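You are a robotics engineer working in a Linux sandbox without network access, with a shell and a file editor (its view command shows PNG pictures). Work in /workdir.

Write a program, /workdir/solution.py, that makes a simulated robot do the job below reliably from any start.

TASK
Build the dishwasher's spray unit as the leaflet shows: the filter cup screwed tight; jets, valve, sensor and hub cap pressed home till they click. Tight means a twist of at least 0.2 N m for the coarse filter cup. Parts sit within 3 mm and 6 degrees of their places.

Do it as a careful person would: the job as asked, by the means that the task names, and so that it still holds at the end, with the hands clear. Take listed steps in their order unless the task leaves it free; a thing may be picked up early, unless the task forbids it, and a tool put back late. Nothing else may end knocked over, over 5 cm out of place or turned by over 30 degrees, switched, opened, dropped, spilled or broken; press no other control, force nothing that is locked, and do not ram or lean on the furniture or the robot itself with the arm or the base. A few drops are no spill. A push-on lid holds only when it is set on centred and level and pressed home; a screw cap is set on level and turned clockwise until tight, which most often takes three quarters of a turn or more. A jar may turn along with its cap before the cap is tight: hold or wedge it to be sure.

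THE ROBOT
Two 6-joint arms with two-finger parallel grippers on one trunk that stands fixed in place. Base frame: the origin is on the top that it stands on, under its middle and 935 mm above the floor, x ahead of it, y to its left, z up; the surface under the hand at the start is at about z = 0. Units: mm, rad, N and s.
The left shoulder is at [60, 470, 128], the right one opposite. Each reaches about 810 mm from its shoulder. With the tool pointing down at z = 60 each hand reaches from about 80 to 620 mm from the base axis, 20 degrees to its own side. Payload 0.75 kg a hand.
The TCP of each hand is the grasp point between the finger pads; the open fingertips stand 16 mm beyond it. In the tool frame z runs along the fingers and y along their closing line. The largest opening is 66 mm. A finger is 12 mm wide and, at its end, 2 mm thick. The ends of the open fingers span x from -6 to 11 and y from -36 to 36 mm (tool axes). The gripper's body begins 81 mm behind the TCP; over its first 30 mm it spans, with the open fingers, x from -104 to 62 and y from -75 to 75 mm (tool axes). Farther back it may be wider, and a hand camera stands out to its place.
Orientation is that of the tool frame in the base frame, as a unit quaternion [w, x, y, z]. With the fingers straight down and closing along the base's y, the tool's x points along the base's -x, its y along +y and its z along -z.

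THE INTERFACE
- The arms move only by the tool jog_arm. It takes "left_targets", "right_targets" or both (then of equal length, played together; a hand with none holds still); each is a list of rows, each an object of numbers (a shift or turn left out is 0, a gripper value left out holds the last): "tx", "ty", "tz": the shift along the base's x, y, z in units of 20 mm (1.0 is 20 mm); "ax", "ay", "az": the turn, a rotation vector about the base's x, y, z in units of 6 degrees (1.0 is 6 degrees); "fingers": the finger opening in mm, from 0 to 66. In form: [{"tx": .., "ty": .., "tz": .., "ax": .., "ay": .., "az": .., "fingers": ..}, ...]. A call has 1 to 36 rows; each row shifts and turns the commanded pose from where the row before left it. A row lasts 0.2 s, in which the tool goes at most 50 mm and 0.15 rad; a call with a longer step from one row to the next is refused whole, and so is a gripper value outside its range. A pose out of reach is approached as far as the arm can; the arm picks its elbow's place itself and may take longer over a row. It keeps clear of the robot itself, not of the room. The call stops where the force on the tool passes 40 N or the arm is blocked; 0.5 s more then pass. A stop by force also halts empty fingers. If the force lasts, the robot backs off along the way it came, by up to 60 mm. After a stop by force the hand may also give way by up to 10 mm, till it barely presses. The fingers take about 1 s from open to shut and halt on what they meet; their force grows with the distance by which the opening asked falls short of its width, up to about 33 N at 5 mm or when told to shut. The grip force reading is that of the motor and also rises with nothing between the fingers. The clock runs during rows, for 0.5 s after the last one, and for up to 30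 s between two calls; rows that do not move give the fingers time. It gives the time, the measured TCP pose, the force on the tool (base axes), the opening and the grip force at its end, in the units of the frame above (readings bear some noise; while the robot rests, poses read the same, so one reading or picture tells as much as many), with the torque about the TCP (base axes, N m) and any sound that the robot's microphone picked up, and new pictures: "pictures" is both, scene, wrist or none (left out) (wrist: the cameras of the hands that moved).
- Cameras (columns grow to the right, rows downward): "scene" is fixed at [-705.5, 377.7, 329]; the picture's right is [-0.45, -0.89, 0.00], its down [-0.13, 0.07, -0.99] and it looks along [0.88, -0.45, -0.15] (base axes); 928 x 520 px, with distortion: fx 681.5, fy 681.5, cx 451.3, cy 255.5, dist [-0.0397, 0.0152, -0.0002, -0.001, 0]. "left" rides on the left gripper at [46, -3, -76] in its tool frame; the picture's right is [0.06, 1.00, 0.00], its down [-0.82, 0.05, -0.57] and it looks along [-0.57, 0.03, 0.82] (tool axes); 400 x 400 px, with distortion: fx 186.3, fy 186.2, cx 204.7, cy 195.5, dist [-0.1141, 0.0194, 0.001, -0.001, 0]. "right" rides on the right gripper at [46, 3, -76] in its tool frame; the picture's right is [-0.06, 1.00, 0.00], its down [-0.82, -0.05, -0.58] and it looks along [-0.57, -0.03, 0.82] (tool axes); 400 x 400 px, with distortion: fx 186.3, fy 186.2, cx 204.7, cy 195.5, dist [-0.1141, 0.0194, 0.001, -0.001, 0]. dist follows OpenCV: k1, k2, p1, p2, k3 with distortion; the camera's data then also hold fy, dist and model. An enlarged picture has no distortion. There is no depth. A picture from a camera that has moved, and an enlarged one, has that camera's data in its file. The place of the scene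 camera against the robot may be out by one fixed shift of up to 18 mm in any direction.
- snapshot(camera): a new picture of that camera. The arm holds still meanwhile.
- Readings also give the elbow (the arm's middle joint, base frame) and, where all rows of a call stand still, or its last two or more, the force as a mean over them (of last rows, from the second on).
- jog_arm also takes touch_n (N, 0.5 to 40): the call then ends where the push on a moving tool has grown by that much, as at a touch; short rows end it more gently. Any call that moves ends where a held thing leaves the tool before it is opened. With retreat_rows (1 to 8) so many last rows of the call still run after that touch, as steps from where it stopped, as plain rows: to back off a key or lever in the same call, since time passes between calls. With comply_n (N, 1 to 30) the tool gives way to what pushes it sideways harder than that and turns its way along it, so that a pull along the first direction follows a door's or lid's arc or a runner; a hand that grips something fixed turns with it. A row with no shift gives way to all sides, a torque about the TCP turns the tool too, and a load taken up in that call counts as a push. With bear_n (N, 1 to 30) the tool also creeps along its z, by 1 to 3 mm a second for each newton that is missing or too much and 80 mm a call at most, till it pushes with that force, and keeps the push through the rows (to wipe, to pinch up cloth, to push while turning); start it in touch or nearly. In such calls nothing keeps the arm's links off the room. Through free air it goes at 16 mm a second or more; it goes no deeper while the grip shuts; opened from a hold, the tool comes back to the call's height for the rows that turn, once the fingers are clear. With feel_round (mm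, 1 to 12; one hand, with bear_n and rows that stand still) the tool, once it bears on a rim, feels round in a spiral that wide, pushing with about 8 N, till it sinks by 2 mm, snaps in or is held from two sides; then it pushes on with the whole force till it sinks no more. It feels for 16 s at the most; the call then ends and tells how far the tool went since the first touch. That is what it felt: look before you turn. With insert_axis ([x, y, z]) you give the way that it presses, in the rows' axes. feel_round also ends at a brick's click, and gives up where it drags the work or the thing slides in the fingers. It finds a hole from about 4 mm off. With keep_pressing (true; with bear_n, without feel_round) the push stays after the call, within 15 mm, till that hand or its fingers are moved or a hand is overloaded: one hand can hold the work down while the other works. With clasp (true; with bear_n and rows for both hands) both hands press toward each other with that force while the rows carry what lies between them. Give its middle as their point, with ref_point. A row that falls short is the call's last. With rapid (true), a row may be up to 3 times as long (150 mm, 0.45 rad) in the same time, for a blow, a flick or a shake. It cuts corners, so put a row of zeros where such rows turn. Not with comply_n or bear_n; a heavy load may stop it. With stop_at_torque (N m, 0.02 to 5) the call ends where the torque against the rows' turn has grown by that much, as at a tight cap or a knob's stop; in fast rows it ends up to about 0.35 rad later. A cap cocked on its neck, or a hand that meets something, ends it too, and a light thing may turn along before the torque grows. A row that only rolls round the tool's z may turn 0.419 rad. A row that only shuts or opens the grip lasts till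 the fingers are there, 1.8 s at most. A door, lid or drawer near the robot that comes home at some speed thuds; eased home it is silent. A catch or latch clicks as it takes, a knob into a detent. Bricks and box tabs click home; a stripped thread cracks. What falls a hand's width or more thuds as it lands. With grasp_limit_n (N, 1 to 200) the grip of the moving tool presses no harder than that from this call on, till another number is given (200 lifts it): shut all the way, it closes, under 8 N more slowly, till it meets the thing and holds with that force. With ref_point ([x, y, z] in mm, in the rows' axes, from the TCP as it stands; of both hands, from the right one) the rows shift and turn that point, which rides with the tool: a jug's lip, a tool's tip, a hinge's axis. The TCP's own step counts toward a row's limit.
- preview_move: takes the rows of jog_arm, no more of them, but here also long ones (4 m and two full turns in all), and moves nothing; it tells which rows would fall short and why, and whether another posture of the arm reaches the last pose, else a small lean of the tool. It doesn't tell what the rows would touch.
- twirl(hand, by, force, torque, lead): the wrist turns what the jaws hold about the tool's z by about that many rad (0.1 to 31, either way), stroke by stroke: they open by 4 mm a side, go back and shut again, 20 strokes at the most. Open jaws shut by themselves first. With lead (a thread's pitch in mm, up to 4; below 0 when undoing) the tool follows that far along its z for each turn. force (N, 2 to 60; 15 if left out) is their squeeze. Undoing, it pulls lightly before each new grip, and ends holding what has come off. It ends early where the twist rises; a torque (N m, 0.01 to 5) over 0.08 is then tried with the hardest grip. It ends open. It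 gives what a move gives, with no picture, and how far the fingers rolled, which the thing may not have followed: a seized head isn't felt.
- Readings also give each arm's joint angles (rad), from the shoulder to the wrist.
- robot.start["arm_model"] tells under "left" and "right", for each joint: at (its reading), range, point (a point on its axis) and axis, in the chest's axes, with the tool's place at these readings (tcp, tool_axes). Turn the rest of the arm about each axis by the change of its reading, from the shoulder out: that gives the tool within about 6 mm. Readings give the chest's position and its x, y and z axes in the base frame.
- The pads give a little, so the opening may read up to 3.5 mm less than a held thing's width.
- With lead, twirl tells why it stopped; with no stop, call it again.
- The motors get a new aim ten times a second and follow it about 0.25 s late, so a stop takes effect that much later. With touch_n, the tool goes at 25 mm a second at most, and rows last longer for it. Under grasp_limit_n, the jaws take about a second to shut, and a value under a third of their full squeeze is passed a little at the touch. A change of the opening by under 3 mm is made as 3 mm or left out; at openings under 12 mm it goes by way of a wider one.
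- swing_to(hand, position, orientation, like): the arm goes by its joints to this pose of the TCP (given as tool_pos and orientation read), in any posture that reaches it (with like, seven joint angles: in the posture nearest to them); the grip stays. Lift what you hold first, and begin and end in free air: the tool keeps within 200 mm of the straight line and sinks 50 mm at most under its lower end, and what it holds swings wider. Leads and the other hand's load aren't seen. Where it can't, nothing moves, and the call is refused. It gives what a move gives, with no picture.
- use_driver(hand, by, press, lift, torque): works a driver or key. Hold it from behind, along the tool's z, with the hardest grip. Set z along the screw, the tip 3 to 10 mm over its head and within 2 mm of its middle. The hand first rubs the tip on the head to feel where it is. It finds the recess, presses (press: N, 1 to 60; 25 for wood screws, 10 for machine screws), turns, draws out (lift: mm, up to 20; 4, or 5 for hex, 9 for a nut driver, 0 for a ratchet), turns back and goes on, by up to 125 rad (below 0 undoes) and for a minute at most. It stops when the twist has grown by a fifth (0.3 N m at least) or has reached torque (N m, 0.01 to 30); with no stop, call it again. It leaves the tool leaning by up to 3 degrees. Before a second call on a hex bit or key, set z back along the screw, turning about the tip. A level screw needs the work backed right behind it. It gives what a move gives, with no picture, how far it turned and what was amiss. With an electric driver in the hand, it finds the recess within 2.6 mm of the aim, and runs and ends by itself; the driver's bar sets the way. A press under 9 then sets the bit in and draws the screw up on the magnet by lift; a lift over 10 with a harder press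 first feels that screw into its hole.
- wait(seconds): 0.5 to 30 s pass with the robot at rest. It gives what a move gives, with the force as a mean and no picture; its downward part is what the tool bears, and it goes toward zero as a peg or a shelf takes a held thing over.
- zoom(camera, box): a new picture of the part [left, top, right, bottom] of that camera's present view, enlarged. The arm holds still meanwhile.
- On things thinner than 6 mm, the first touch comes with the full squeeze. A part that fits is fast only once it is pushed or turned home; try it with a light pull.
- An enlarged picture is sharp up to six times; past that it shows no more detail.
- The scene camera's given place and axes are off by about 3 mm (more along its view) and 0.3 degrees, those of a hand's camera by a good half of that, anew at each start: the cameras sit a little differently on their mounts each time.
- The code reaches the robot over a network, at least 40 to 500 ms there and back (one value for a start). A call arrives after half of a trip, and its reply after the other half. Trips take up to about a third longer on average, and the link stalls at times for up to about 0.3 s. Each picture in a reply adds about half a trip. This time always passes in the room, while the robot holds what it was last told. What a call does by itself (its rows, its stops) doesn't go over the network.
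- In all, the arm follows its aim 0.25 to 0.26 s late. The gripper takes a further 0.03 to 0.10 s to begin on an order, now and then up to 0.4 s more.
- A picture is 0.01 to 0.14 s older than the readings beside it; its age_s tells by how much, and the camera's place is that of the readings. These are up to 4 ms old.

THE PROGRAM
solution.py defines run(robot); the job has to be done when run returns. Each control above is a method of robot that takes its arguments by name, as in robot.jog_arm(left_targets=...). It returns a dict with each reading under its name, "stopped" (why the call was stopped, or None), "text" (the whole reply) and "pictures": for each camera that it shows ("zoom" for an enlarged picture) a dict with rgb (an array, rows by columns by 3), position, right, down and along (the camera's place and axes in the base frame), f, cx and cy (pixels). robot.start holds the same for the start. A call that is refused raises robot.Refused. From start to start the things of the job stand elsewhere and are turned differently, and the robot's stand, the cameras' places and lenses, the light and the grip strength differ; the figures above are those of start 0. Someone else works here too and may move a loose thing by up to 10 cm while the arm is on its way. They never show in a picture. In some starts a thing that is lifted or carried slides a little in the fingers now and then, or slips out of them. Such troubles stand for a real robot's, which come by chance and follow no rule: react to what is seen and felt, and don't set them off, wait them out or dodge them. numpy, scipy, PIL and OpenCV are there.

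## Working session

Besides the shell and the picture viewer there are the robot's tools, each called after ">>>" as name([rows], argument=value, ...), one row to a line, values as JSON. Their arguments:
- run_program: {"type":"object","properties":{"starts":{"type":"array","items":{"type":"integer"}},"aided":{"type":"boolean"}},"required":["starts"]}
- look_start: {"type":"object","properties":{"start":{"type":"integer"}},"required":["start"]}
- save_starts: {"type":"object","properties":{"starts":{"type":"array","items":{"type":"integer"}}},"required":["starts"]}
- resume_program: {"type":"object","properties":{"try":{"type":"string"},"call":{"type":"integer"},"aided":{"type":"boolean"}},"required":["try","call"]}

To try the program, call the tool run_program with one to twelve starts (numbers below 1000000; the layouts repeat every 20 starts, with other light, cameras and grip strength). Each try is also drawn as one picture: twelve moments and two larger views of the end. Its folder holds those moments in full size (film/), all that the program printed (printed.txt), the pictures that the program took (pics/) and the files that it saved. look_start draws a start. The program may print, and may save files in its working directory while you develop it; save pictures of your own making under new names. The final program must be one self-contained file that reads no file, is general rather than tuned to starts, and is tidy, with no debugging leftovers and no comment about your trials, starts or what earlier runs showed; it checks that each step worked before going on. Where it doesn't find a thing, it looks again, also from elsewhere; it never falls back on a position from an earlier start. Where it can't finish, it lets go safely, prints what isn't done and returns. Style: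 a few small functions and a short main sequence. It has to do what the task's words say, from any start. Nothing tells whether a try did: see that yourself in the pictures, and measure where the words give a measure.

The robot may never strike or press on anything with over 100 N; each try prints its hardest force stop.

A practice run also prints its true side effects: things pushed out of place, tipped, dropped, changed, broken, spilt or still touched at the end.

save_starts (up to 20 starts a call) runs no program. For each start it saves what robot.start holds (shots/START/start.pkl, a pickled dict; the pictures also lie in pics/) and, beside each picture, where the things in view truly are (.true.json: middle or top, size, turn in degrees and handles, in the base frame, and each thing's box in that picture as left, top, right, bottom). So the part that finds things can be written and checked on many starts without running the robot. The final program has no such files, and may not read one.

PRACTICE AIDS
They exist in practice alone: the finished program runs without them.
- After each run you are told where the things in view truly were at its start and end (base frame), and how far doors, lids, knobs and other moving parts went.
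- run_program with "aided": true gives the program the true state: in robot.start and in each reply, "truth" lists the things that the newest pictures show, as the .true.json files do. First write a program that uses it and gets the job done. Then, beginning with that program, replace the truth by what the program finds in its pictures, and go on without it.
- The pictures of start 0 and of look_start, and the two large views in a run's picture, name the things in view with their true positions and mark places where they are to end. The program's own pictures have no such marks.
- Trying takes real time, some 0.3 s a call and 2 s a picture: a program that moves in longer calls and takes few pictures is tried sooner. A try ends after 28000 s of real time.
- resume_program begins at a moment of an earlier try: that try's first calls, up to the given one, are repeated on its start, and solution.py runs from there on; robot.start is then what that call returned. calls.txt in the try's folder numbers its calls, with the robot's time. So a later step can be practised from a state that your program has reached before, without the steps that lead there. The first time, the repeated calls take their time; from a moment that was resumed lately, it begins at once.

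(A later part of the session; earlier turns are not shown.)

```bash
cd /workdir; cat runs/007_start0/log.txt
```

```text
   3    2.9 left 0 0 100 [253.6   3.  217.6] 0.85 182 [-15.   -9.    7.8  -2.4   2.2  -2.8]
   5    4.8 left 60 -25 180 [274.7  45.9 214.6] 0.91 68 [-15.9 -11.   13.1  -0.4   3.1  -2.7]
   7    6.5 left 120 -45 0 [358.4 -42.1 191.1] 0.92 190 [ -0.2 -10.7  16.5  -4.1  -0.1  -1. ]
   9    8.2 left 150 -25 0 [307.9 -73.9 214.6] 0.91 196 [ -5.  -10.5  11.3  -2.7   0.6  -2.3]
  11   12.0 left -60 -5 120 [265.    6.9 219.4] 0.93 114 [-13.2  -8.8   8.   -2.1   2.1  -2.8]
  13   13.6 left -100 -30 100 [210.7 -34.5 210.4] 0.92 171 [-13.1  -5.1  -0.8  -0.1   2.7  -2.6]
  15   15.7 left -150 -45 0 [229.6 -59.1 191.1] 0.91 178 [-6.9 -0.8  3.  -0.1  1.3 -1.4]
  19   21.1 right 0 0 0 [ 286.8 -137.9  217.6] 0.93 180 [-1.3  9.7  1.3  0.9 -0.8  2.6]
  21   22.9 right 60 -25 0 [284.6 -77.6 214.6] 0.92 184 [-4.7  7.5 -1.3  0.4  0.2  2.6]
  23   25.1 right 120 -45 0 [ 210.9 -108.1  191.1] 0.90 168 [-6.9  7.1 -0.6 -0.7 -0.1  2.6]
  25   26.9 right 150 -25 0 [ 265.1 -132.9  214.6] 0.92 185 [-2.   7.   2.7  0.3 -1.   2.6]
  27   29.6 right 10 -25 40 [ 297.  -110.3  214.6] 0.92 177 [-4.7  9.9 -1.2  1.3  0.1  2.3]
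  29   31.6 right -60 -5 0 [ 288.6 -113.9  219.4] 0.94 169 [ 0.4 10.1  0.6  1.  -0.7  2.4]
  31   33.2 right -100 -30 0 [ 341.7 -153.3  210.4] 0.89 188 [ 4.6  7.1 -0.5  1.4 -1.7  1.6]
  33   35.2 right -150 -45 0 [ 295.6 -206.6  191.1] 0.88 194 [ 7.   1.5  1.4  0.3 -2.6  1.2]
  33   35.2 [ 0.8  0.5 -0.2 -2.3  0.9  2.8] [-1.9 -0.9  2.1]
  33   35.2 [-0.2 -0.3  0.7  0.2  0.9  2.3] [ 0.8 -0.8  0.3]
  39   44.8 find valve 0.97 80 [-4.3  0.8  0.9 -0.   0.1 -0.3]
  41   47.2 at grasp [ 0.2 -0.1 -0.5  0.1 -0.   0. ]
  42   48.5 grip 18.60 33.10 [ 0.4 -0.4 -1.8 -0.1 -0.2 -0. ]
  44   50.1 inhand valve 0.98 42 [-0.7  0.8  0.   0.1 -0.2  0.4] op 18.60
  48   55.0 inhand valve 0.86 44 [ 0.7 -0.   1.3 -0.2 -2.1  0.1] op 18.30
  49   55.0 base 0.88 107 [-0.1  0.   0.5 -0.2 -0.  -0. ]
  50   55.0 find sump 0.94 59 [0.1 0.3 0.3 0.  0.  0. ]
  55   60.3 above [ 0.1 -0.7 12.7 -0.3  0.  -0.1] F [-2.6, 7.8, -1.7] op 18.30
  56   62.0 in [-0.3 -0.4  6.9 -0.3 -0.1  0. ] F [1.1, -1.5, 11.2] op 18.30
  57   79.1    * jog_arm  the left tool went since the first touch: [2.3, 1.0, -3.4]
  57   79.1 felt [ 1.4  0.6  3.3 -1.6  1.3 -2.7] F [-7.9, -3.8, 12.2] op 18.30
  58   80.1    * jog_arm  heard: snap
  58   80.1 push 5 [ 2.2  0.6  2.9 -0.4 -0.3 -0.6] F [-12.8, 7.0, 20.8] op 18.60
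  59   81.3 push 10 [ 3.   1.   1.3  0.  -0.7 -0.7] F [-12.9, 3.9, 24.8] op 18.60
  60   82.8 push 15 [ 4.7  1.8 -3.9  0.8 -1.3 -0.8] F [-9.3, -2.5, 32.3] op 18.60
  61   84.5 push 20 [ 4.7  1.9 -3.9  0.6 -1.6 -0.7] F [-9.9, -7.4, 31.1] op 18.30
  62   86.3 push 25 [ 4.8  2.  -4.   1.1 -2.2 -0.8] F [-14.0, -0.6, 32.2] op 18.30
  62   86.3 REFUSED jog_arm row 1 steps farther than a row can; nothing moved
  62   86.3 Traceback (most recent call last):
  File "solution.py", line 639, in run
    try: _run(_Spy(robot))
         ~~~~^^^^^^^^^^^^^
  File "solution.py", line 593, in run
    G=insert(L,t,G,S,yawed((-64,-36,44),110),8,(5,10,15,20,25)); leave(L,t)
  File "solution.py", line 581, in insert
    if push: h.glide(goal@G)
             ~~~~~~~^^^^^^^^
  File "solution.py", line 460, in glide
    return self.jog(aims, fingers)
           ~~~~~~~~^^^^^^^^^^^^^^^
  File "solution.py", line 445, in jog
    return self.went_well(self.call('jog_arm', **{self.name + '_targets': rows}, **options), 'bear_n' in options)
                          ~~~~~~~~~^^^^^^^^^^^^^^^^^^^^^^^^^^^^^^^^^^^^^^^^^^^^^^^^^^^^^^^^
  File "solution.py", line 384, in call
    reply = getattr(self.robot, control)(**arguments)
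  File "solution.py", line 616, in f
    try: r = getattr(s.robot, name)(**kw)
             ~~~~~~~~~~~~~~~~~~~~~~^^^^^^
           ~~~~~~~~~~~~^^
Refused: row 1 steps farther than a row can; nothing moved

  62   86.3 END real 69 cpu 3
```

```bash
cd /workdir && ls && wc -l src/* tools/* && cat build.sh
```

```text
__pycache__
build.sh
pics
runs
shots
solution.py
src
start0
tmp
tools
  100 src/a_geom.py
  109 src/b_shape.py
  133 src/c_vision.py
  179 src/d_hand.py
   20 src/e1.py
   35 src/e2.py
   23 src/e3.py
   19 src/e4.py
   83 src/kin0.py
   65 src/x1.py
   14 src/x2.py
   43 src/z_dev.py
   37 tools/cal1.py
   30 tools/cal2.py
   27 tools/cal3.py
   48 tools/geo.py
   13 tools/geo1.py
   39 tools/geo2.py
   13 tools/geo3.py
   28 tools/geo4.py
    9 tools/hand.py
   12 tools/lay.py
   23 tools/mont.py
   18 tools/off.py
   12 tools/plot.py
   34 tools/show.py
   21 tools/stiff.py
   19 tools/walk.py
 1206 total
cd /workdir; cat src/[a-w]_*.py "$@" src/z_dev.py > solution.py; python3 -m py_compile solution.py
```

```bash
cd /workdir && cat src/a_geom.py src/b_shape.py
```

```text
"""Builds the dishwasher's spray unit in the leaflet's order, guided by the two hand cameras."""
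from dataclasses import dataclass, field, replace

import cv2
import numpy as np
from numpy.linalg import inv, norm
from scipy.optimize import least_squares
from scipy.spatial.transform import Rotation

X, Y, Z = np.eye(3)
DEG = np.pi / 180


class Trouble(Exception):
    """A step did not work."""


# ---------------------------------------------------------------- poses (4 x 4 matrices, mm)

def pose(at=(0, 0, 0), turn=(0, 0, 0)):
    out = np.eye(4)
    out[:3, :3], out[:3, 3] = cv2.Rodrigues(np.array(turn, float))[0], at
    return out


def put(frame, points):
    return np.asarray(points) @ frame[:3, :3].T + frame[:3, 3]


def moved(frame, step):
    """The frame shifted by step[:3] and turned about its origin by step[3:], in the outer axes."""
    out = pose(turn=step[3:]) @ frame if len(step) > 3 else frame.copy()
    out[:3, 3] = frame[:3, 3] + step[:3]
    return out


def gap(start, end):
    """The step that takes one frame to the other."""
    return np.r_[end[:3, 3] - start[:3, 3], Rotation.from_matrix(end[:3, :3] @ start[:3, :3].T).as_rotvec()]


def unit(v):
    return v / (norm(v, axis=-1, keepdims=True) + 1e-12)


def bearing(v):
    return np.arctan2(v[1], v[0])


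def circle(x, y, z, r, n=36):
    a = np.arange(n) * 2 * np.pi / n
    return np.c_[x + r * np.cos(a), y + r * np.sin(a), np.full(n, z)]


def grid(*axes):
    return np.stack(np.meshgrid(*axes, indexing='ij'), -1).reshape(-1, len(axes)).astype(float)


# ---------------------------------------------------------------- the arms' geometry

SIDES = {'left': -1, 'right': 1}
UPPER_ARM, ELBOW_CRANK, FOREARM, HAND_LENGTH = 305.9, 0.1966, 300.0, 199.8
LOWEST = np.array([-3.05, -1.81, 0.2, -3.05, -1.83, -3.05])
HIGHEST = np.array([3.05, 1.22, 3.1, 3.05, 2.19, 3.05])


def shoulder(side):
    return np.array([60.0, -470 * side, 128])


def chain(side, q):
    """The tool's pose, and each joint's place and axis."""
    axes = (side * Z, Y, Y, side * Z, Y, side * Z)
    links = (shoulder(side), 0 * Z, UPPER_ARM * (np.sin(ELBOW_CRANK) * X + np.cos(ELBOW_CRANK) * Z),
             FOREARM * Z, 0 * Z, 0 * Z)
    frame, joints = np.eye(4), []
    for link, axis, angle in zip(links, axes, q):
        frame = frame @ pose(link, axis * angle)
        joints.append((frame[:3, 3], frame[:3, :3] @ axis))
    return frame @ pose(HAND_LENGTH * Z), *np.swapaxes(joints, 0, 1)


def joints_for(side, tool):
    """The joint angles for a tool pose, or None where the arm is too short."""
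    wrist = tool[:3, 3] - HAND_LENGTH * tool[:3, 2] - shoulder(side)
    cosine = (wrist @ wrist - UPPER_ARM ** 2 - FOREARM ** 2) / (2 * UPPER_ARM * FOREARM)
    if cosine > 1:
        return None
    bend = np.arccos(cosine)
    lean = np.arctan2(norm(wrist[:2]), wrist[2]) - np.arctan2(FOREARM * np.sin(bend), UPPER_ARM + FOREARM * cosine)
    rest = pose(turn=-(lean + bend) * Y) @ pose(turn=-bearing(wrist) * Z) @ tool
    return np.array([side * bearing(wrist), lean - ELBOW_CRANK, bend + ELBOW_CRANK, side * bearing(rest[:, 2]),
                     np.arccos(np.clip(rest[2, 2], -1, 1)), side * np.arctan2(rest[2, 1], -rest[2, 0])])


def weight_torques(side, q):
    """What the arm's own weight asks of each joint (N m)."""
    tool, places, axes = chain(side, q)
    lumps = ((2, 8.7, places[2]), (3, 4.0, places[3]), (6, 7.4, put(tool, (-12, 0, -120))))
    return sum((np.arange(6) < n) * np.cross(axes, at - places)[:, 2] * -weight / 1000 for n, weight, at in lumps)


# ---------------------------------------------------------------- shapes

ANY, LIGHT, DARK = (0, 0, 0), (0.33, 0.33, 0.33), (-0.33, -0.33, -0.33)
RED, GREEN, BLUE = (1, -0.6, -0.4), (-0.6, 1, -0.4), (-0.8, -0.2, 1)
ORANGE, YELLOW = (1, -0.3, -0.7), (0.5, 0.5, -1)


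@dataclass
class Solid:
    """An upright drum (size: its radius) or block (size: its half sides). Its outline is seen by its tint."""
    low: float
    high: float
    size: object
    tint: tuple = None
    x: float = 0
    y: float = 0
    bevel: float = 0
    bore: float = 0

    def corners(self):
        levels = ((self.low, self.bevel), (self.low + self.bevel, 0), (self.high - self.bevel, 0), (self.high, self.bevel))
        if np.ndim(self.size):
            return np.vstack([grid((-1, 1), (-1, 1), [z]) * (*np.subtract(self.size, less), 1) + (self.x, self.y, 0)
                              for z, less in levels])
        return np.vstack([circle(self.x, self.y, z, self.size - less) for z, less in levels])

    def distance(self, points):
        x, y, z = points[..., 0] - self.x, points[..., 1] - self.y, points[..., 2]
        if np.ndim(self.size):
            across = np.maximum(abs(x) - self.size[0], abs(y) - self.size[1])
        else:
            across = np.sqrt(x * x + y * y) - self.size
            if self.bore:
                across = np.maximum(across, self.bore - self.size - across)
        along = np.maximum(self.low - z, z - self.high)
        return np.where((across > 0) & (along > 0), np.sqrt(across ** 2 + along ** 2), np.maximum(across, along))


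@dataclass(eq=False)
class Shape:
    """A kind of part. Its frame lies in its foot, with z toward its top."""
    name: str
    solids: list
    rims: list = ()          # (points, tint) of the edges that show on its upper faces

    @property
    def height(self):
        return max(solid.high for solid in self.solids)


@dataclass(eq=False)
class Thing:
    shape: Shape
    pose: np.ndarray

    @property
    def at(self):
        return self.pose[:3, 3]

    @property
    def axis(self):
        return self.pose[:3, 2]

    @property
    def middle(self):
        return self.at + self.axis * self.shape.height / 2


def clearance(points, things):
    """Each point's distance from the nearest of the things."""
    nearest = np.full(points.shape[:-1], 1e3)
    for thing in things:
        local = (points - thing.at) @ thing.pose[:3, :3]
        for solid in thing.shape.solids:
            nearest = np.minimum(nearest, solid.distance(local))
    return nearest


def ring(name, height, radius, bore, tint):
    rims = [(circle(0, 0, height, bore), DARK), (circle(0, 0, height, radius - 0.1), tint)]
    return Shape(name, [Solid(0, height, radius, tint, bore=bore)], rims)


def peg(name, height, radius, tint):
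    return Shape(name, [Solid(0, height, radius, tint, bevel=1)])


DECK, WELL = 44, 82
SOCKETS = (-50, 50, -85, 85, -120, 120, -155, 155)
SUMP = Shape('sump', [Solid(0, DECK - 0.1, (111, 76), None, 25), Solid(DECK, 82, 16, ANY, bevel=1.5),
                      Solid(81, 135, 10, ANY, bevel=1), Solid(DECK, 52, 13.4, GREEN, -64, 46, bore=10.3),
                      Solid(DECK, 52, 13.4, RED, -64, -36, bore=10.3)],
             [(grid((-85, 135), (-75, 75), [DECK]), LIGHT), (circle(WELL, 0, DECK, 26.6), DARK),
              (circle(0, 0, 135, 6.8), DARK)])
SENSOR, VALVE = peg('sensor', 28, 10, GREEN), peg('valve', 24, 10, RED)
WASH_JET, DRIVE_JET = peg('wash jet', 19, 7, BLUE), peg('drive jet', 19, 7, ORANGE)
TUBE, SEAL = ring('filter tube', 47, 26, 20.5, ANY), ring('hub seal', 8, 15.8, 10.4, ORANGE)
BEARING, THRUST = ring('bearing ring', 10, 17.8, 10.3, ANY), ring('thrust ring', 8, 15, 10.3, YELLOW)
CAP = Shape('hub cap', [Solid(0, 20, 15.7, ANY, bevel=2.8)], [(circle(0, 0, 20, 12.9), ANY), (circle(0, 0, 17.2, 15.7), ANY)])
CUP = Shape('filter cup', [Solid(0, 47, 19.5, BLUE, bevel=1.5), Solid(47, 51, 29, BLUE, bevel=0.7),
                           Solid(51, 70, (21.5, 6), BLUE, bevel=1.5)])
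STRAINER = Shape('strainer', [Solid(0, 0.9, (79, 59), None, 42), Solid(1, 21, (5.9, 19.7), ANY, 35, bevel=1)],
                 [(grid((-37, 121), (-59, 59), [1]), ANY), (circle(0, 0, 1, 17.1), ANY), (circle(WELL, 0, 1, 26.9), ANY)])
ARM = Shape('spray arm', [Solid(0, 18, 22, bore=10.3), Solid(0, 12.9, (170, 16))]
            + [Solid(13, 18.3, 10.2, ORANGE if abs(x) > 150 else ANY, x, bore=7.3) for x in SOCKETS],
            [(circle(0, 0, 18, 10.3), DARK), (circle(0, 0, 18, 21.9), LIGHT)]
            + [(circle(x, 0, 13.2, 5), DARK) for x in SOCKETS])
```

```bash
cd /workdir && cat src/c_vision.py src/d_hand.py src/z_dev.py
```

```text
# ---------------------------------------------------------------- measuring in a picture

class View:
    """A picture with the camera's pose, and the pixels that the fingers leave free."""

    def __init__(self, picture, camera, blinds=()):
        self.rgb = cv2.GaussianBlur(picture['rgb'].astype(np.float32), (0, 0), 0.7)
        self.camera, self.eye = camera, camera[:3, 3]
        self.f, self.centre = picture['f'], np.array([picture['cx'], picture['cy']])
        self.lens = picture.get('dist', (0, 0, 0, 0))[:4]
        self.free = np.zeros(self.rgb.shape[:2], np.uint8)
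        self.free[3:-3, 3:-3] = 1
        for blind in blinds:
            cv2.fillConvexPoly(self.free, cv2.convexHull(self.pixels(blind).round().astype(np.int32)), 0)

    def bent(self, flat):
        k1, k2, p1, p2 = self.lens
        r2 = np.minimum((flat ** 2).sum(-1, keepdims=True), 4)
        return flat * (1 + k1 * r2 + k2 * r2 ** 2 + 2 * (flat @ (p2, p1))[..., None]) + r2 * (p2, p1)

    def pixels(self, points):
        local = (points - self.eye) @ self.camera[:3, :3]
        return self.f * self.bent(local[..., :2] / np.maximum(local[..., 2:], 1)) + self.centre

    def ground(self, pixel, height):
        """The point at this height that the pixel shows."""
        flat = seen = (np.asarray(pixel) - self.centre) / self.f
        for _ in range(8):
            flat = flat + seen - self.bent(flat)
        ray = self.camera[:3, :3] @ np.r_[flat, 1]
        return self.eye + ray * (height - self.eye[2]) / min(ray[2], -1e-3)

    def sample(self, pixels, image=None):
        image = self.rgb if image is None else image
        values = cv2.remap(image, np.float32(pixels).reshape(len(pixels), -1, 2), None, cv2.INTER_LINEAR)
        return values.reshape(pixels.shape[:-1] + image.shape[2:])

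    def shows(self, points):
        return self.sample(self.pixels(points), self.free) > 0

    def scale(self, point):
        """Pixels to the millimetre at that point."""
        return self.f / max((point - self.eye) @ self.camera[:3, 2], 20)


def unhidden(view, points, things):
    """Which of the points the camera sees past the fingers and the things."""
    along = points[:, None] + unit(view.eye - points)[:, None] * np.geomspace(1.2, 130, 40)[:, None]
    return view.shows(points) & (clearance(along, things).min(1) > -0.25)


def edges(view, thing, others=()):
    """Points on the thing's visible edges (in its frame), their outward picture normals and their tints."""
    shape, found = thing.shape, []
    loops = [(solid.corners(), solid.tint, True) for solid in shape.solids if solid.tint is not None]
    if (view.eye - thing.at) @ thing.axis > shape.height:
        loops += [(points, tint, False) for points, tint in shape.rims]
    for points, tint, is_outline in loops:
        pixels = view.pixels(put(thing.pose, points))
        order = cv2.convexHull(np.float32(pixels), returnPoints=False)[:, 0]
        order = np.r_[order, order[0]]
        way = np.r_[0, np.cumsum(norm(np.diff(pixels[order], axis=0), axis=1))]
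        stops = np.linspace(0, way[-1], int(np.clip(way[-1] / 4, 16, 80)), endpoint=False)
        here, ahead, behind = (np.transpose([np.interp((stops + d) % way[-1], way, c) for c in points[order].T])
                               for d in (0, 1, -1))
        tangent = unit(view.pixels(put(thing.pose, ahead)) - view.pixels(put(thing.pose, behind)))
        found.append(np.c_[here, tangent[:, 1], -tangent[:, 0], np.tile(tint, (len(here), 1))])
    found = np.vstack(found)
    found = found[unhidden(view, put(thing.pose, found[:, :3]), [thing, *others])]
    return found[:, :3], found[:, 3:5], found[:, 5:]


def contrast(view, pixels, normals, tints, width=0.8):
    """How strongly the picture changes across the edges: toward their tint, or in any way if they have none."""
    step = view.sample(pixels - width * normals[:, None]) - view.sample(pixels + width * normals[:, None])
    plain = np.sqrt((step ** 2).mean(-1))
    strength = np.where(tints.any(1)[:, None], np.maximum((step * tints[:, None]).sum(-1), 0), plain)
    return strength * view.sample(pixels, view.free)


def best_shift(view, pixels, normals, tints, reach):
    """The shift in the picture, within reach, that lays the edges on the most contrast."""
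    stride = max(1.0, reach / 12)
    shifts = grid(*[np.arange(-np.ceil(reach / stride), np.ceil(reach / stride) + 1) * stride] * 2)
    strength = contrast(view, pixels[:, None] + shifts, normals, tints, stride)
    return shifts[np.argmax((strength / (strength + 25)).mean(0) * (1 - 0.15 * (shifts ** 2).sum(1) / reach ** 2))]


def nearest_edges(view, pixels, normals, tints, reach):
    """For each point: how far along its normal the likeliest picture edge lies, and how much that counts."""
    offsets = np.arange(-2 * reach - 1, 2 * reach + 1.01, 0.5)
    strength = contrast(view, pixels[:, None] + normals[:, None] * offsets[:, None], normals, tints)
    before, middle, after = strength[:, :-2], strength[:, 1:-1], strength[:, 2:]
    peaks = middle * (middle >= before) * (middle > after) * (before * after > 0)
    pick = np.arange(len(pixels)), np.argmax(peaks * np.exp(-0.5 * (offsets[1:-1] / reach) ** 2), 1)
    fine = 0.25 * (before - after)[pick] / np.minimum((before - 2 * middle + after)[pick], -1e-6)
    return offsets[1:-1][pick[1]] + np.clip(fine, -0.5, 0.5), peaks[pick] ** 2 / (peaks[pick] ** 2 + 36)


@dataclass
class Fit:
    pose: np.ndarray
    score: float = 0.0                # the share of the visible edges that the picture bears out
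    count: int = 0                    # how many edge points were visible
    certainty: np.ndarray = None      # information matrix of a step from the pose


def fit(view, thing, doubt, search=0.0, others=()):
    """Fits the thing's edges to the picture. doubt: the spread of its pose (6, or 6 x n); search: mm to look around."""
    doubt = np.diag(doubt) if np.ndim(doubt) == 1 else doubt
    start, state, shift = thing.pose, np.zeros(doubt.shape[1]), np.zeros(2)
    scale = view.scale(thing.middle)
    for reach in np.geomspace(np.clip(1.5 * scale, 2.5, 8), np.clip(0.3 * scale, 0.9, 2), 6):
        points, normals, tints = edges(view, thing, others)
        if len(points) < 10:
            return Fit(start)
        points = put(thing.pose, points)
        pixels = view.pixels(points)
        if search:
            shift = best_shift(view, pixels, normals, tints, search * scale)
        offsets, weights = nearest_edges(view, pixels + shift, normals, tints, reach)
        slopes = np.transpose([((view.pixels(points + 0.1 * axis) - pixels) * normals).sum(1) / 0.1 for axis in (X, Y, Z)])
        slopes = np.c_[slopes, np.cross(points - thing.at, slopes)]
        levers, wanted, misses = slopes @ doubt, offsets + normals @ shift, offsets
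        for _ in range(4):
            trust = weights / (1 + (misses / reach) ** 2) ** 2 / reach ** 2
            step = np.linalg.solve(levers.T * trust @ levers + np.eye(len(state)), levers.T * trust @ wanted - state)
            misses = wanted - levers @ step
        state, shift, search = state + step, np.zeros(2), 0
        thing = replace(thing, pose=moved(start, doubt @ state))
    return Fit(thing.pose, np.mean(weights * (abs(misses) < reach)), len(points), slopes.T * trust @ slopes)


# ---------------------------------------------------------------- one hand

# How far the readings may be out: joint zeros, sag per N m, the camera's mount, the arm's stand.
ERROR_SPREAD = np.r_[[2 * DEG] * 6, np.multiply((0, 0.1, 0.2, 1, 1, 0), DEG), 2, 2, 2, [0.3 * DEG] * 3,
                     2, 2, 2, 0.3 * DEG, 0.3 * DEG, 0]
STIFFNESS = np.array([30, 185, 160, 7.3, 26, 7.3])                 # N m per rad
STICTION = np.array([0.0048, 0.0125, 0.0098, 0.0028, 0.0028, 0.0075])  # rad that a joint stays short of its aim
DROOP = np.array([0, 0.003, 0.003, 0.02, 0.009, 0])                # rad per N m of the arm's weight
FINGER = ((16, (-3, 7), (0, 2.5)), (-32, (-21, 19), (5, 24)), (-48, (-27, 27), (7, 28)), (-74, (-19, 19), (8, 28)))


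def reading_pose(at, *axes):
    return pose(at, Rotation.from_matrix(np.transpose(axes)).as_rotvec())


def camera_reading(picture):
    return reading_pose(*(picture[key] for key in ('position', 'right', 'down', 'along')))


def finger_blinds(opening):
    """Corners (tool frame) of what the hand hides from its camera, with a small margin."""
    finger = np.vstack([grid(np.add(xs, (-1, 1.5)), np.add(ys, (opening / 2 - 1.2, opening / 2 + 1.5)), [z + 1])
                        for z, xs, ys in FINGER])
    return [finger, finger * (1, -1, 1), grid((-19, 0), np.linspace(-75, 75, 9), (-72, -90))]


class Hand:
    """Moves one arm in true poses, making up for the errors of its readings and for its soft, sticky joints."""

    def __init__(self, robot, readings, name):
        self.robot, self.readings, self.name, self.side = robot, readings, name, SIDES[name]
        model = robot.start['arm_model'][name]
        tool = reading_pose(readings[name + '_tool_pos'], *model['tool_axes'])
        self.mount = inv(tool) @ camera_reading(robot.start['pictures'][name])
        self.errors = np.zeros(len(ERROR_SPREAD))
        self.lead = np.array([-STICTION, STICTION])
        self.aim, self.aim_is_known, self.heard = self.joints, False, ''

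    def call(self, control, **arguments):
        reply = getattr(self.robot, control)(**arguments)
        self.readings.update(reply)
        self.heard += reply['text']
        return reply

    @property
    def joints(self):
        """The joint readings, sharpened by the finer reading of the tool's place."""
        q = np.delete(self.readings[self.name + '_joint angles'], 2)
        tool, places, axes = chain(self.side, q)
        levers = np.cross(axes, tool[:3, 3] - places).T
        return q + np.linalg.lstsq(levers, self.readings[self.name + '_tool_pos'] - tool[:3, 3], rcond=0.05)[0]

    @property
    def opening(self):
        return self.readings[self.name + '_opening']

    @property
    def tool(self):
        return self.true_pose(self.joints, self.errors)

    def true_pose(self, q, errors, torques=None):
        torques = weight_torques(self.side, q) if torques is None else torques
        return pose(errors[18:21], errors[21:]) @ chain(self.side, q + errors[:6] + errors[6:12] * torques)[0]

    def lens(self, errors):
        return pose(errors[12:15], errors[15:18]) @ self.mount

    def joints_at(self, tool):
        """The joint readings at which the tool truly has this pose, or None if it is out of reach."""
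        q = joints_for(self.side, inv(pose(self.errors[18:21], self.errors[21:])) @ tool)
        if q is not None:
            q = q - self.errors[:6] - self.errors[6:12] * weight_torques(self.side, q)
            return q if np.all((q > LOWEST) & (q < HIGHEST)) else None

    def aim_for(self, q, way):
        """What the motors must aim at for the joints to come to rest at q, coming that way."""
        share = np.clip(0.5 + way / 0.0012, 0, 1)
        return q - DROOP * weight_torques(self.side, q) + (1 - share) * self.lead[0] + share * self.lead[1]

    def swing(self, q):
        self.aim = self.aim_for(q, q - self.joints)
        target = chain(self.side, self.aim)[0]
        reply = self.call('swing_to', hand=self.name, position=target[:3, 3].tolist(), like=np.insert(self.aim, 2, 0).tolist(),
                          orientation=np.roll(Rotation.from_matrix(target[:3, :3]).as_quat(), 1).tolist())
        self.aim_is_known = True
        return self.went_well(reply)

    def went_well(self, reply, in_doubt=False):
        if reply['stopped'] or in_doubt:
            self.aim, self.aim_is_known = self.aim_for(self.joints, 0), False
        return not reply['stopped']

    def jog(self, aims, fingers=None, **options):
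        """One row for each of the motors' aims."""
        frames = [chain(self.side, q)[0] for q in (self.aim, *aims)]
        steps = [gap(a, b) / np.repeat((20, 6 * DEG), 3) for a, b in zip(frames, frames[1:])]
        rows = [dict(zip(('tx', 'ty', 'tz', 'ax', 'ay', 'az'), step.round(7).tolist())) for step in steps]
        if fingers is not None:
            rows[0]['fingers'] = float(fingers)
        self.aim = aims[-1]
        return self.went_well(self.call('jog_arm', **{self.name + '_targets': rows}, **options), 'bear_n' in options)

    def glide(self, target, stride=20, push=0.0, fingers=None):
        """Goes straight to the pose, stride mm a row, and there presses downward with push newtons."""
        start, now = self.tool, self.joints
        step = gap(start, target)
        count = int(np.clip(max(norm(step[:3]) / stride, norm(step[3:]) / 0.09, push / 5) + 1, 1, 36))
        aims = []
        for share in np.arange(1, count + 1) / count:
            q = self.joints_at(moved(start, share * step))
            if q is None:
                raise Trouble('out of reach')
            tool, places, axes = chain(self.side, q)
            load = np.cross(axes, put(tool, 20 * Z) - places)[:, 2] / 1000 * -push * share
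            aims.append(self.aim_for(q, q - now) + load / STIFFNESS)
        return self.jog(aims, fingers)

    def settle(self, target, within=0.5, tries=4, **options):
        """Glides through free air till the pose is met, learning how far the joints stay behind."""
        for _ in range(tries):
            before = self.joints
            if not self.glide(target, **options):
                return False
            q = self.joints
            lead = self.aim - q + DROOP * weight_torques(self.side, q)
            for row, went in enumerate((q - before < -0.002, q - before > 0.002)):
                self.lead[row] += 0.25 * self.aim_is_known * went * np.clip(lead - self.lead[row], -0.004, 0.004)
            if norm(gap(self.tool, target)[:3]) < within:
                break
        return True

    def grip(self, opening, **options):
        self.jog([self.aim], opening, **options)
        return self.opening

    def look(self, points=None):
        """A picture, enlarged on these points if there are any."""
        if points is None:
            picture = self.call('snapshot', camera=self.name)['pictures'][self.name]
        else:
            pixels = View(self.robot.start['pictures'][self.name], self.tool @ self.lens(self.errors)).pixels(points)
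            half = np.clip(np.ptp(pixels, axis=0).max() / 2 + 12, 34, 199)
            middle = np.clip((pixels.min(0) + pixels.max(0)) / 2, half, 400 - half)
            box = np.r_[middle - half, middle + half].round().astype(int).tolist()
            picture = self.call('zoom', camera=self.name, box=box)['pictures']['zoom']
        q = joints_for(self.side, camera_reading(picture) @ inv(self.mount))
        return self.view(picture, q, self.opening)

    def view(self, picture, q, opening):
        tool = self.true_pose(q, self.errors)
        view = View(picture, tool @ self.lens(self.errors), [put(tool, blind) for blind in finger_blinds(opening)])
        view.hand, view.tool, view.source = self, tool, (picture, q, opening)
        return view


def calibrate(hands, sightings, sump):
    """Finds the errors of the arms' readings and the sump's place from sightings (view, fit) of the sump."""
    notes = []
    for view, found in sightings:
        spread = inv(found.certainty + 1e-6 * np.eye(6)) + np.diag([0.3] * 3 + [0.001] * 3) ** 2
        q = view.source[1]
        notes.append((view.hand, q, weight_torques(view.hand.side, q), inv(view.camera) @ found.pose,
                      np.linalg.cholesky(inv(spread)).T))

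    def unpack(x):
        return moved(sump, np.r_[x[:2], 0, 0, 0, x[2] * DEG]), dict(zip(hands, x[3:].reshape(len(hands), -1) * ERROR_SPREAD))

    def misses(x):
        place, errors = unpack(x)
        return np.concatenate([weigh @ gap(place, hand.true_pose(q, errors[hand], torques) @ hand.lens(errors[hand]) @ seen)
                               for hand, q, torques, seen, weigh in notes] + [x[3:]])

    place, errors = unpack(least_squares(misses, np.zeros(3 + len(hands) * len(ERROR_SPREAD)), x_scale=10,
                                         loss='soft_l1', f_scale=2, max_nfev=15).x)
    for hand in hands:
        hand.errors = errors[hand]
    return place


# ================================================================ DEV ONLY
import os as _os, pickle as _pickle, time as _time, traceback as _tb
np.set_printoptions(precision=1, suppress=True, linewidth=200)
class _Dev:
    file = None; n = 0; clock = 0; calls = []
def log(*a):
    if _Dev.file is None: _Dev.file = open('log.txt', 'w')
    _Dev.file.write('%4d %6.1f ' % (_Dev.n, _Dev.clock) + ' '.join('%.2f' % x if isinstance(x, float) else str(x) for x in a) + '\n'); _Dev.file.flush()
def g6(a, b): return gap(a, b) * np.repeat((1, 1 / DEG), 3)
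class _Spy:
    def __init__(s, robot): s.robot, s.start, s.Refused, s.last = robot, robot.start, robot.Refused, dict(robot.start)
    def __getattr__(s, name):
        def f(**kw):
            try: r = getattr(s.robot, name)(**kw)
            except s.Refused as e:
                log('REFUSED', name, e); raise
            _Dev.n += 1; s.last.update(r); _Dev.clock = s.last['clock']
            odd = [l for l in r['text'].split('\n') if not l.startswith(('left', 'right', 'clock', 'chest', 'taken')) and 'times; it has' not in l]
            if odd or r['stopped']: log('   *', name, r['stopped'] or '', ' | '.join(odd)[:400])
            _Dev.calls.append((name, kw, {k: v for k, v in r.items() if k not in ('pictures', 'text')}))
            return r
        return f
_look = Hand.look
def _look2(self, *a, **k):
    v = _look(self, *a, **k); v.n = _Dev.n; p, q, op = v.source
    _Dev.calls[-1][2]['view'] = dict(pic={k: x for k, x in p.items() if k != 'rgb'}, camera=v.camera, tool=v.tool, q=q, op=op, hand=self.name, fits=[])
    cv2.imwrite('v%04d.png' % v.n, p['rgb'][..., ::-1]); return v
Hand.look = _look2
_fit = fit
def fit(view, thing, doubt, search=0.0, others=()):
    F = _fit(view, thing, doubt, search, others)
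    if hasattr(view, 'n'): _Dev.calls[view.n - 1][2]['view']['fits'].append((thing.shape.name, thing.pose, doubt, search, F.pose, F.score, F.count, [(o.shape.name, o.pose) for o in others]))
    return F
_run = run
def run(robot):
    t = _time.time()
    try: _run(_Spy(robot))
    except Exception:
        log(_tb.format_exc()); raise
    finally:
        log('END real %.0f cpu %.0f' % (_time.time() - t, _time.process_time())); _pickle.dump(_Dev.calls, open('calls.pkl', 'wb'))
```

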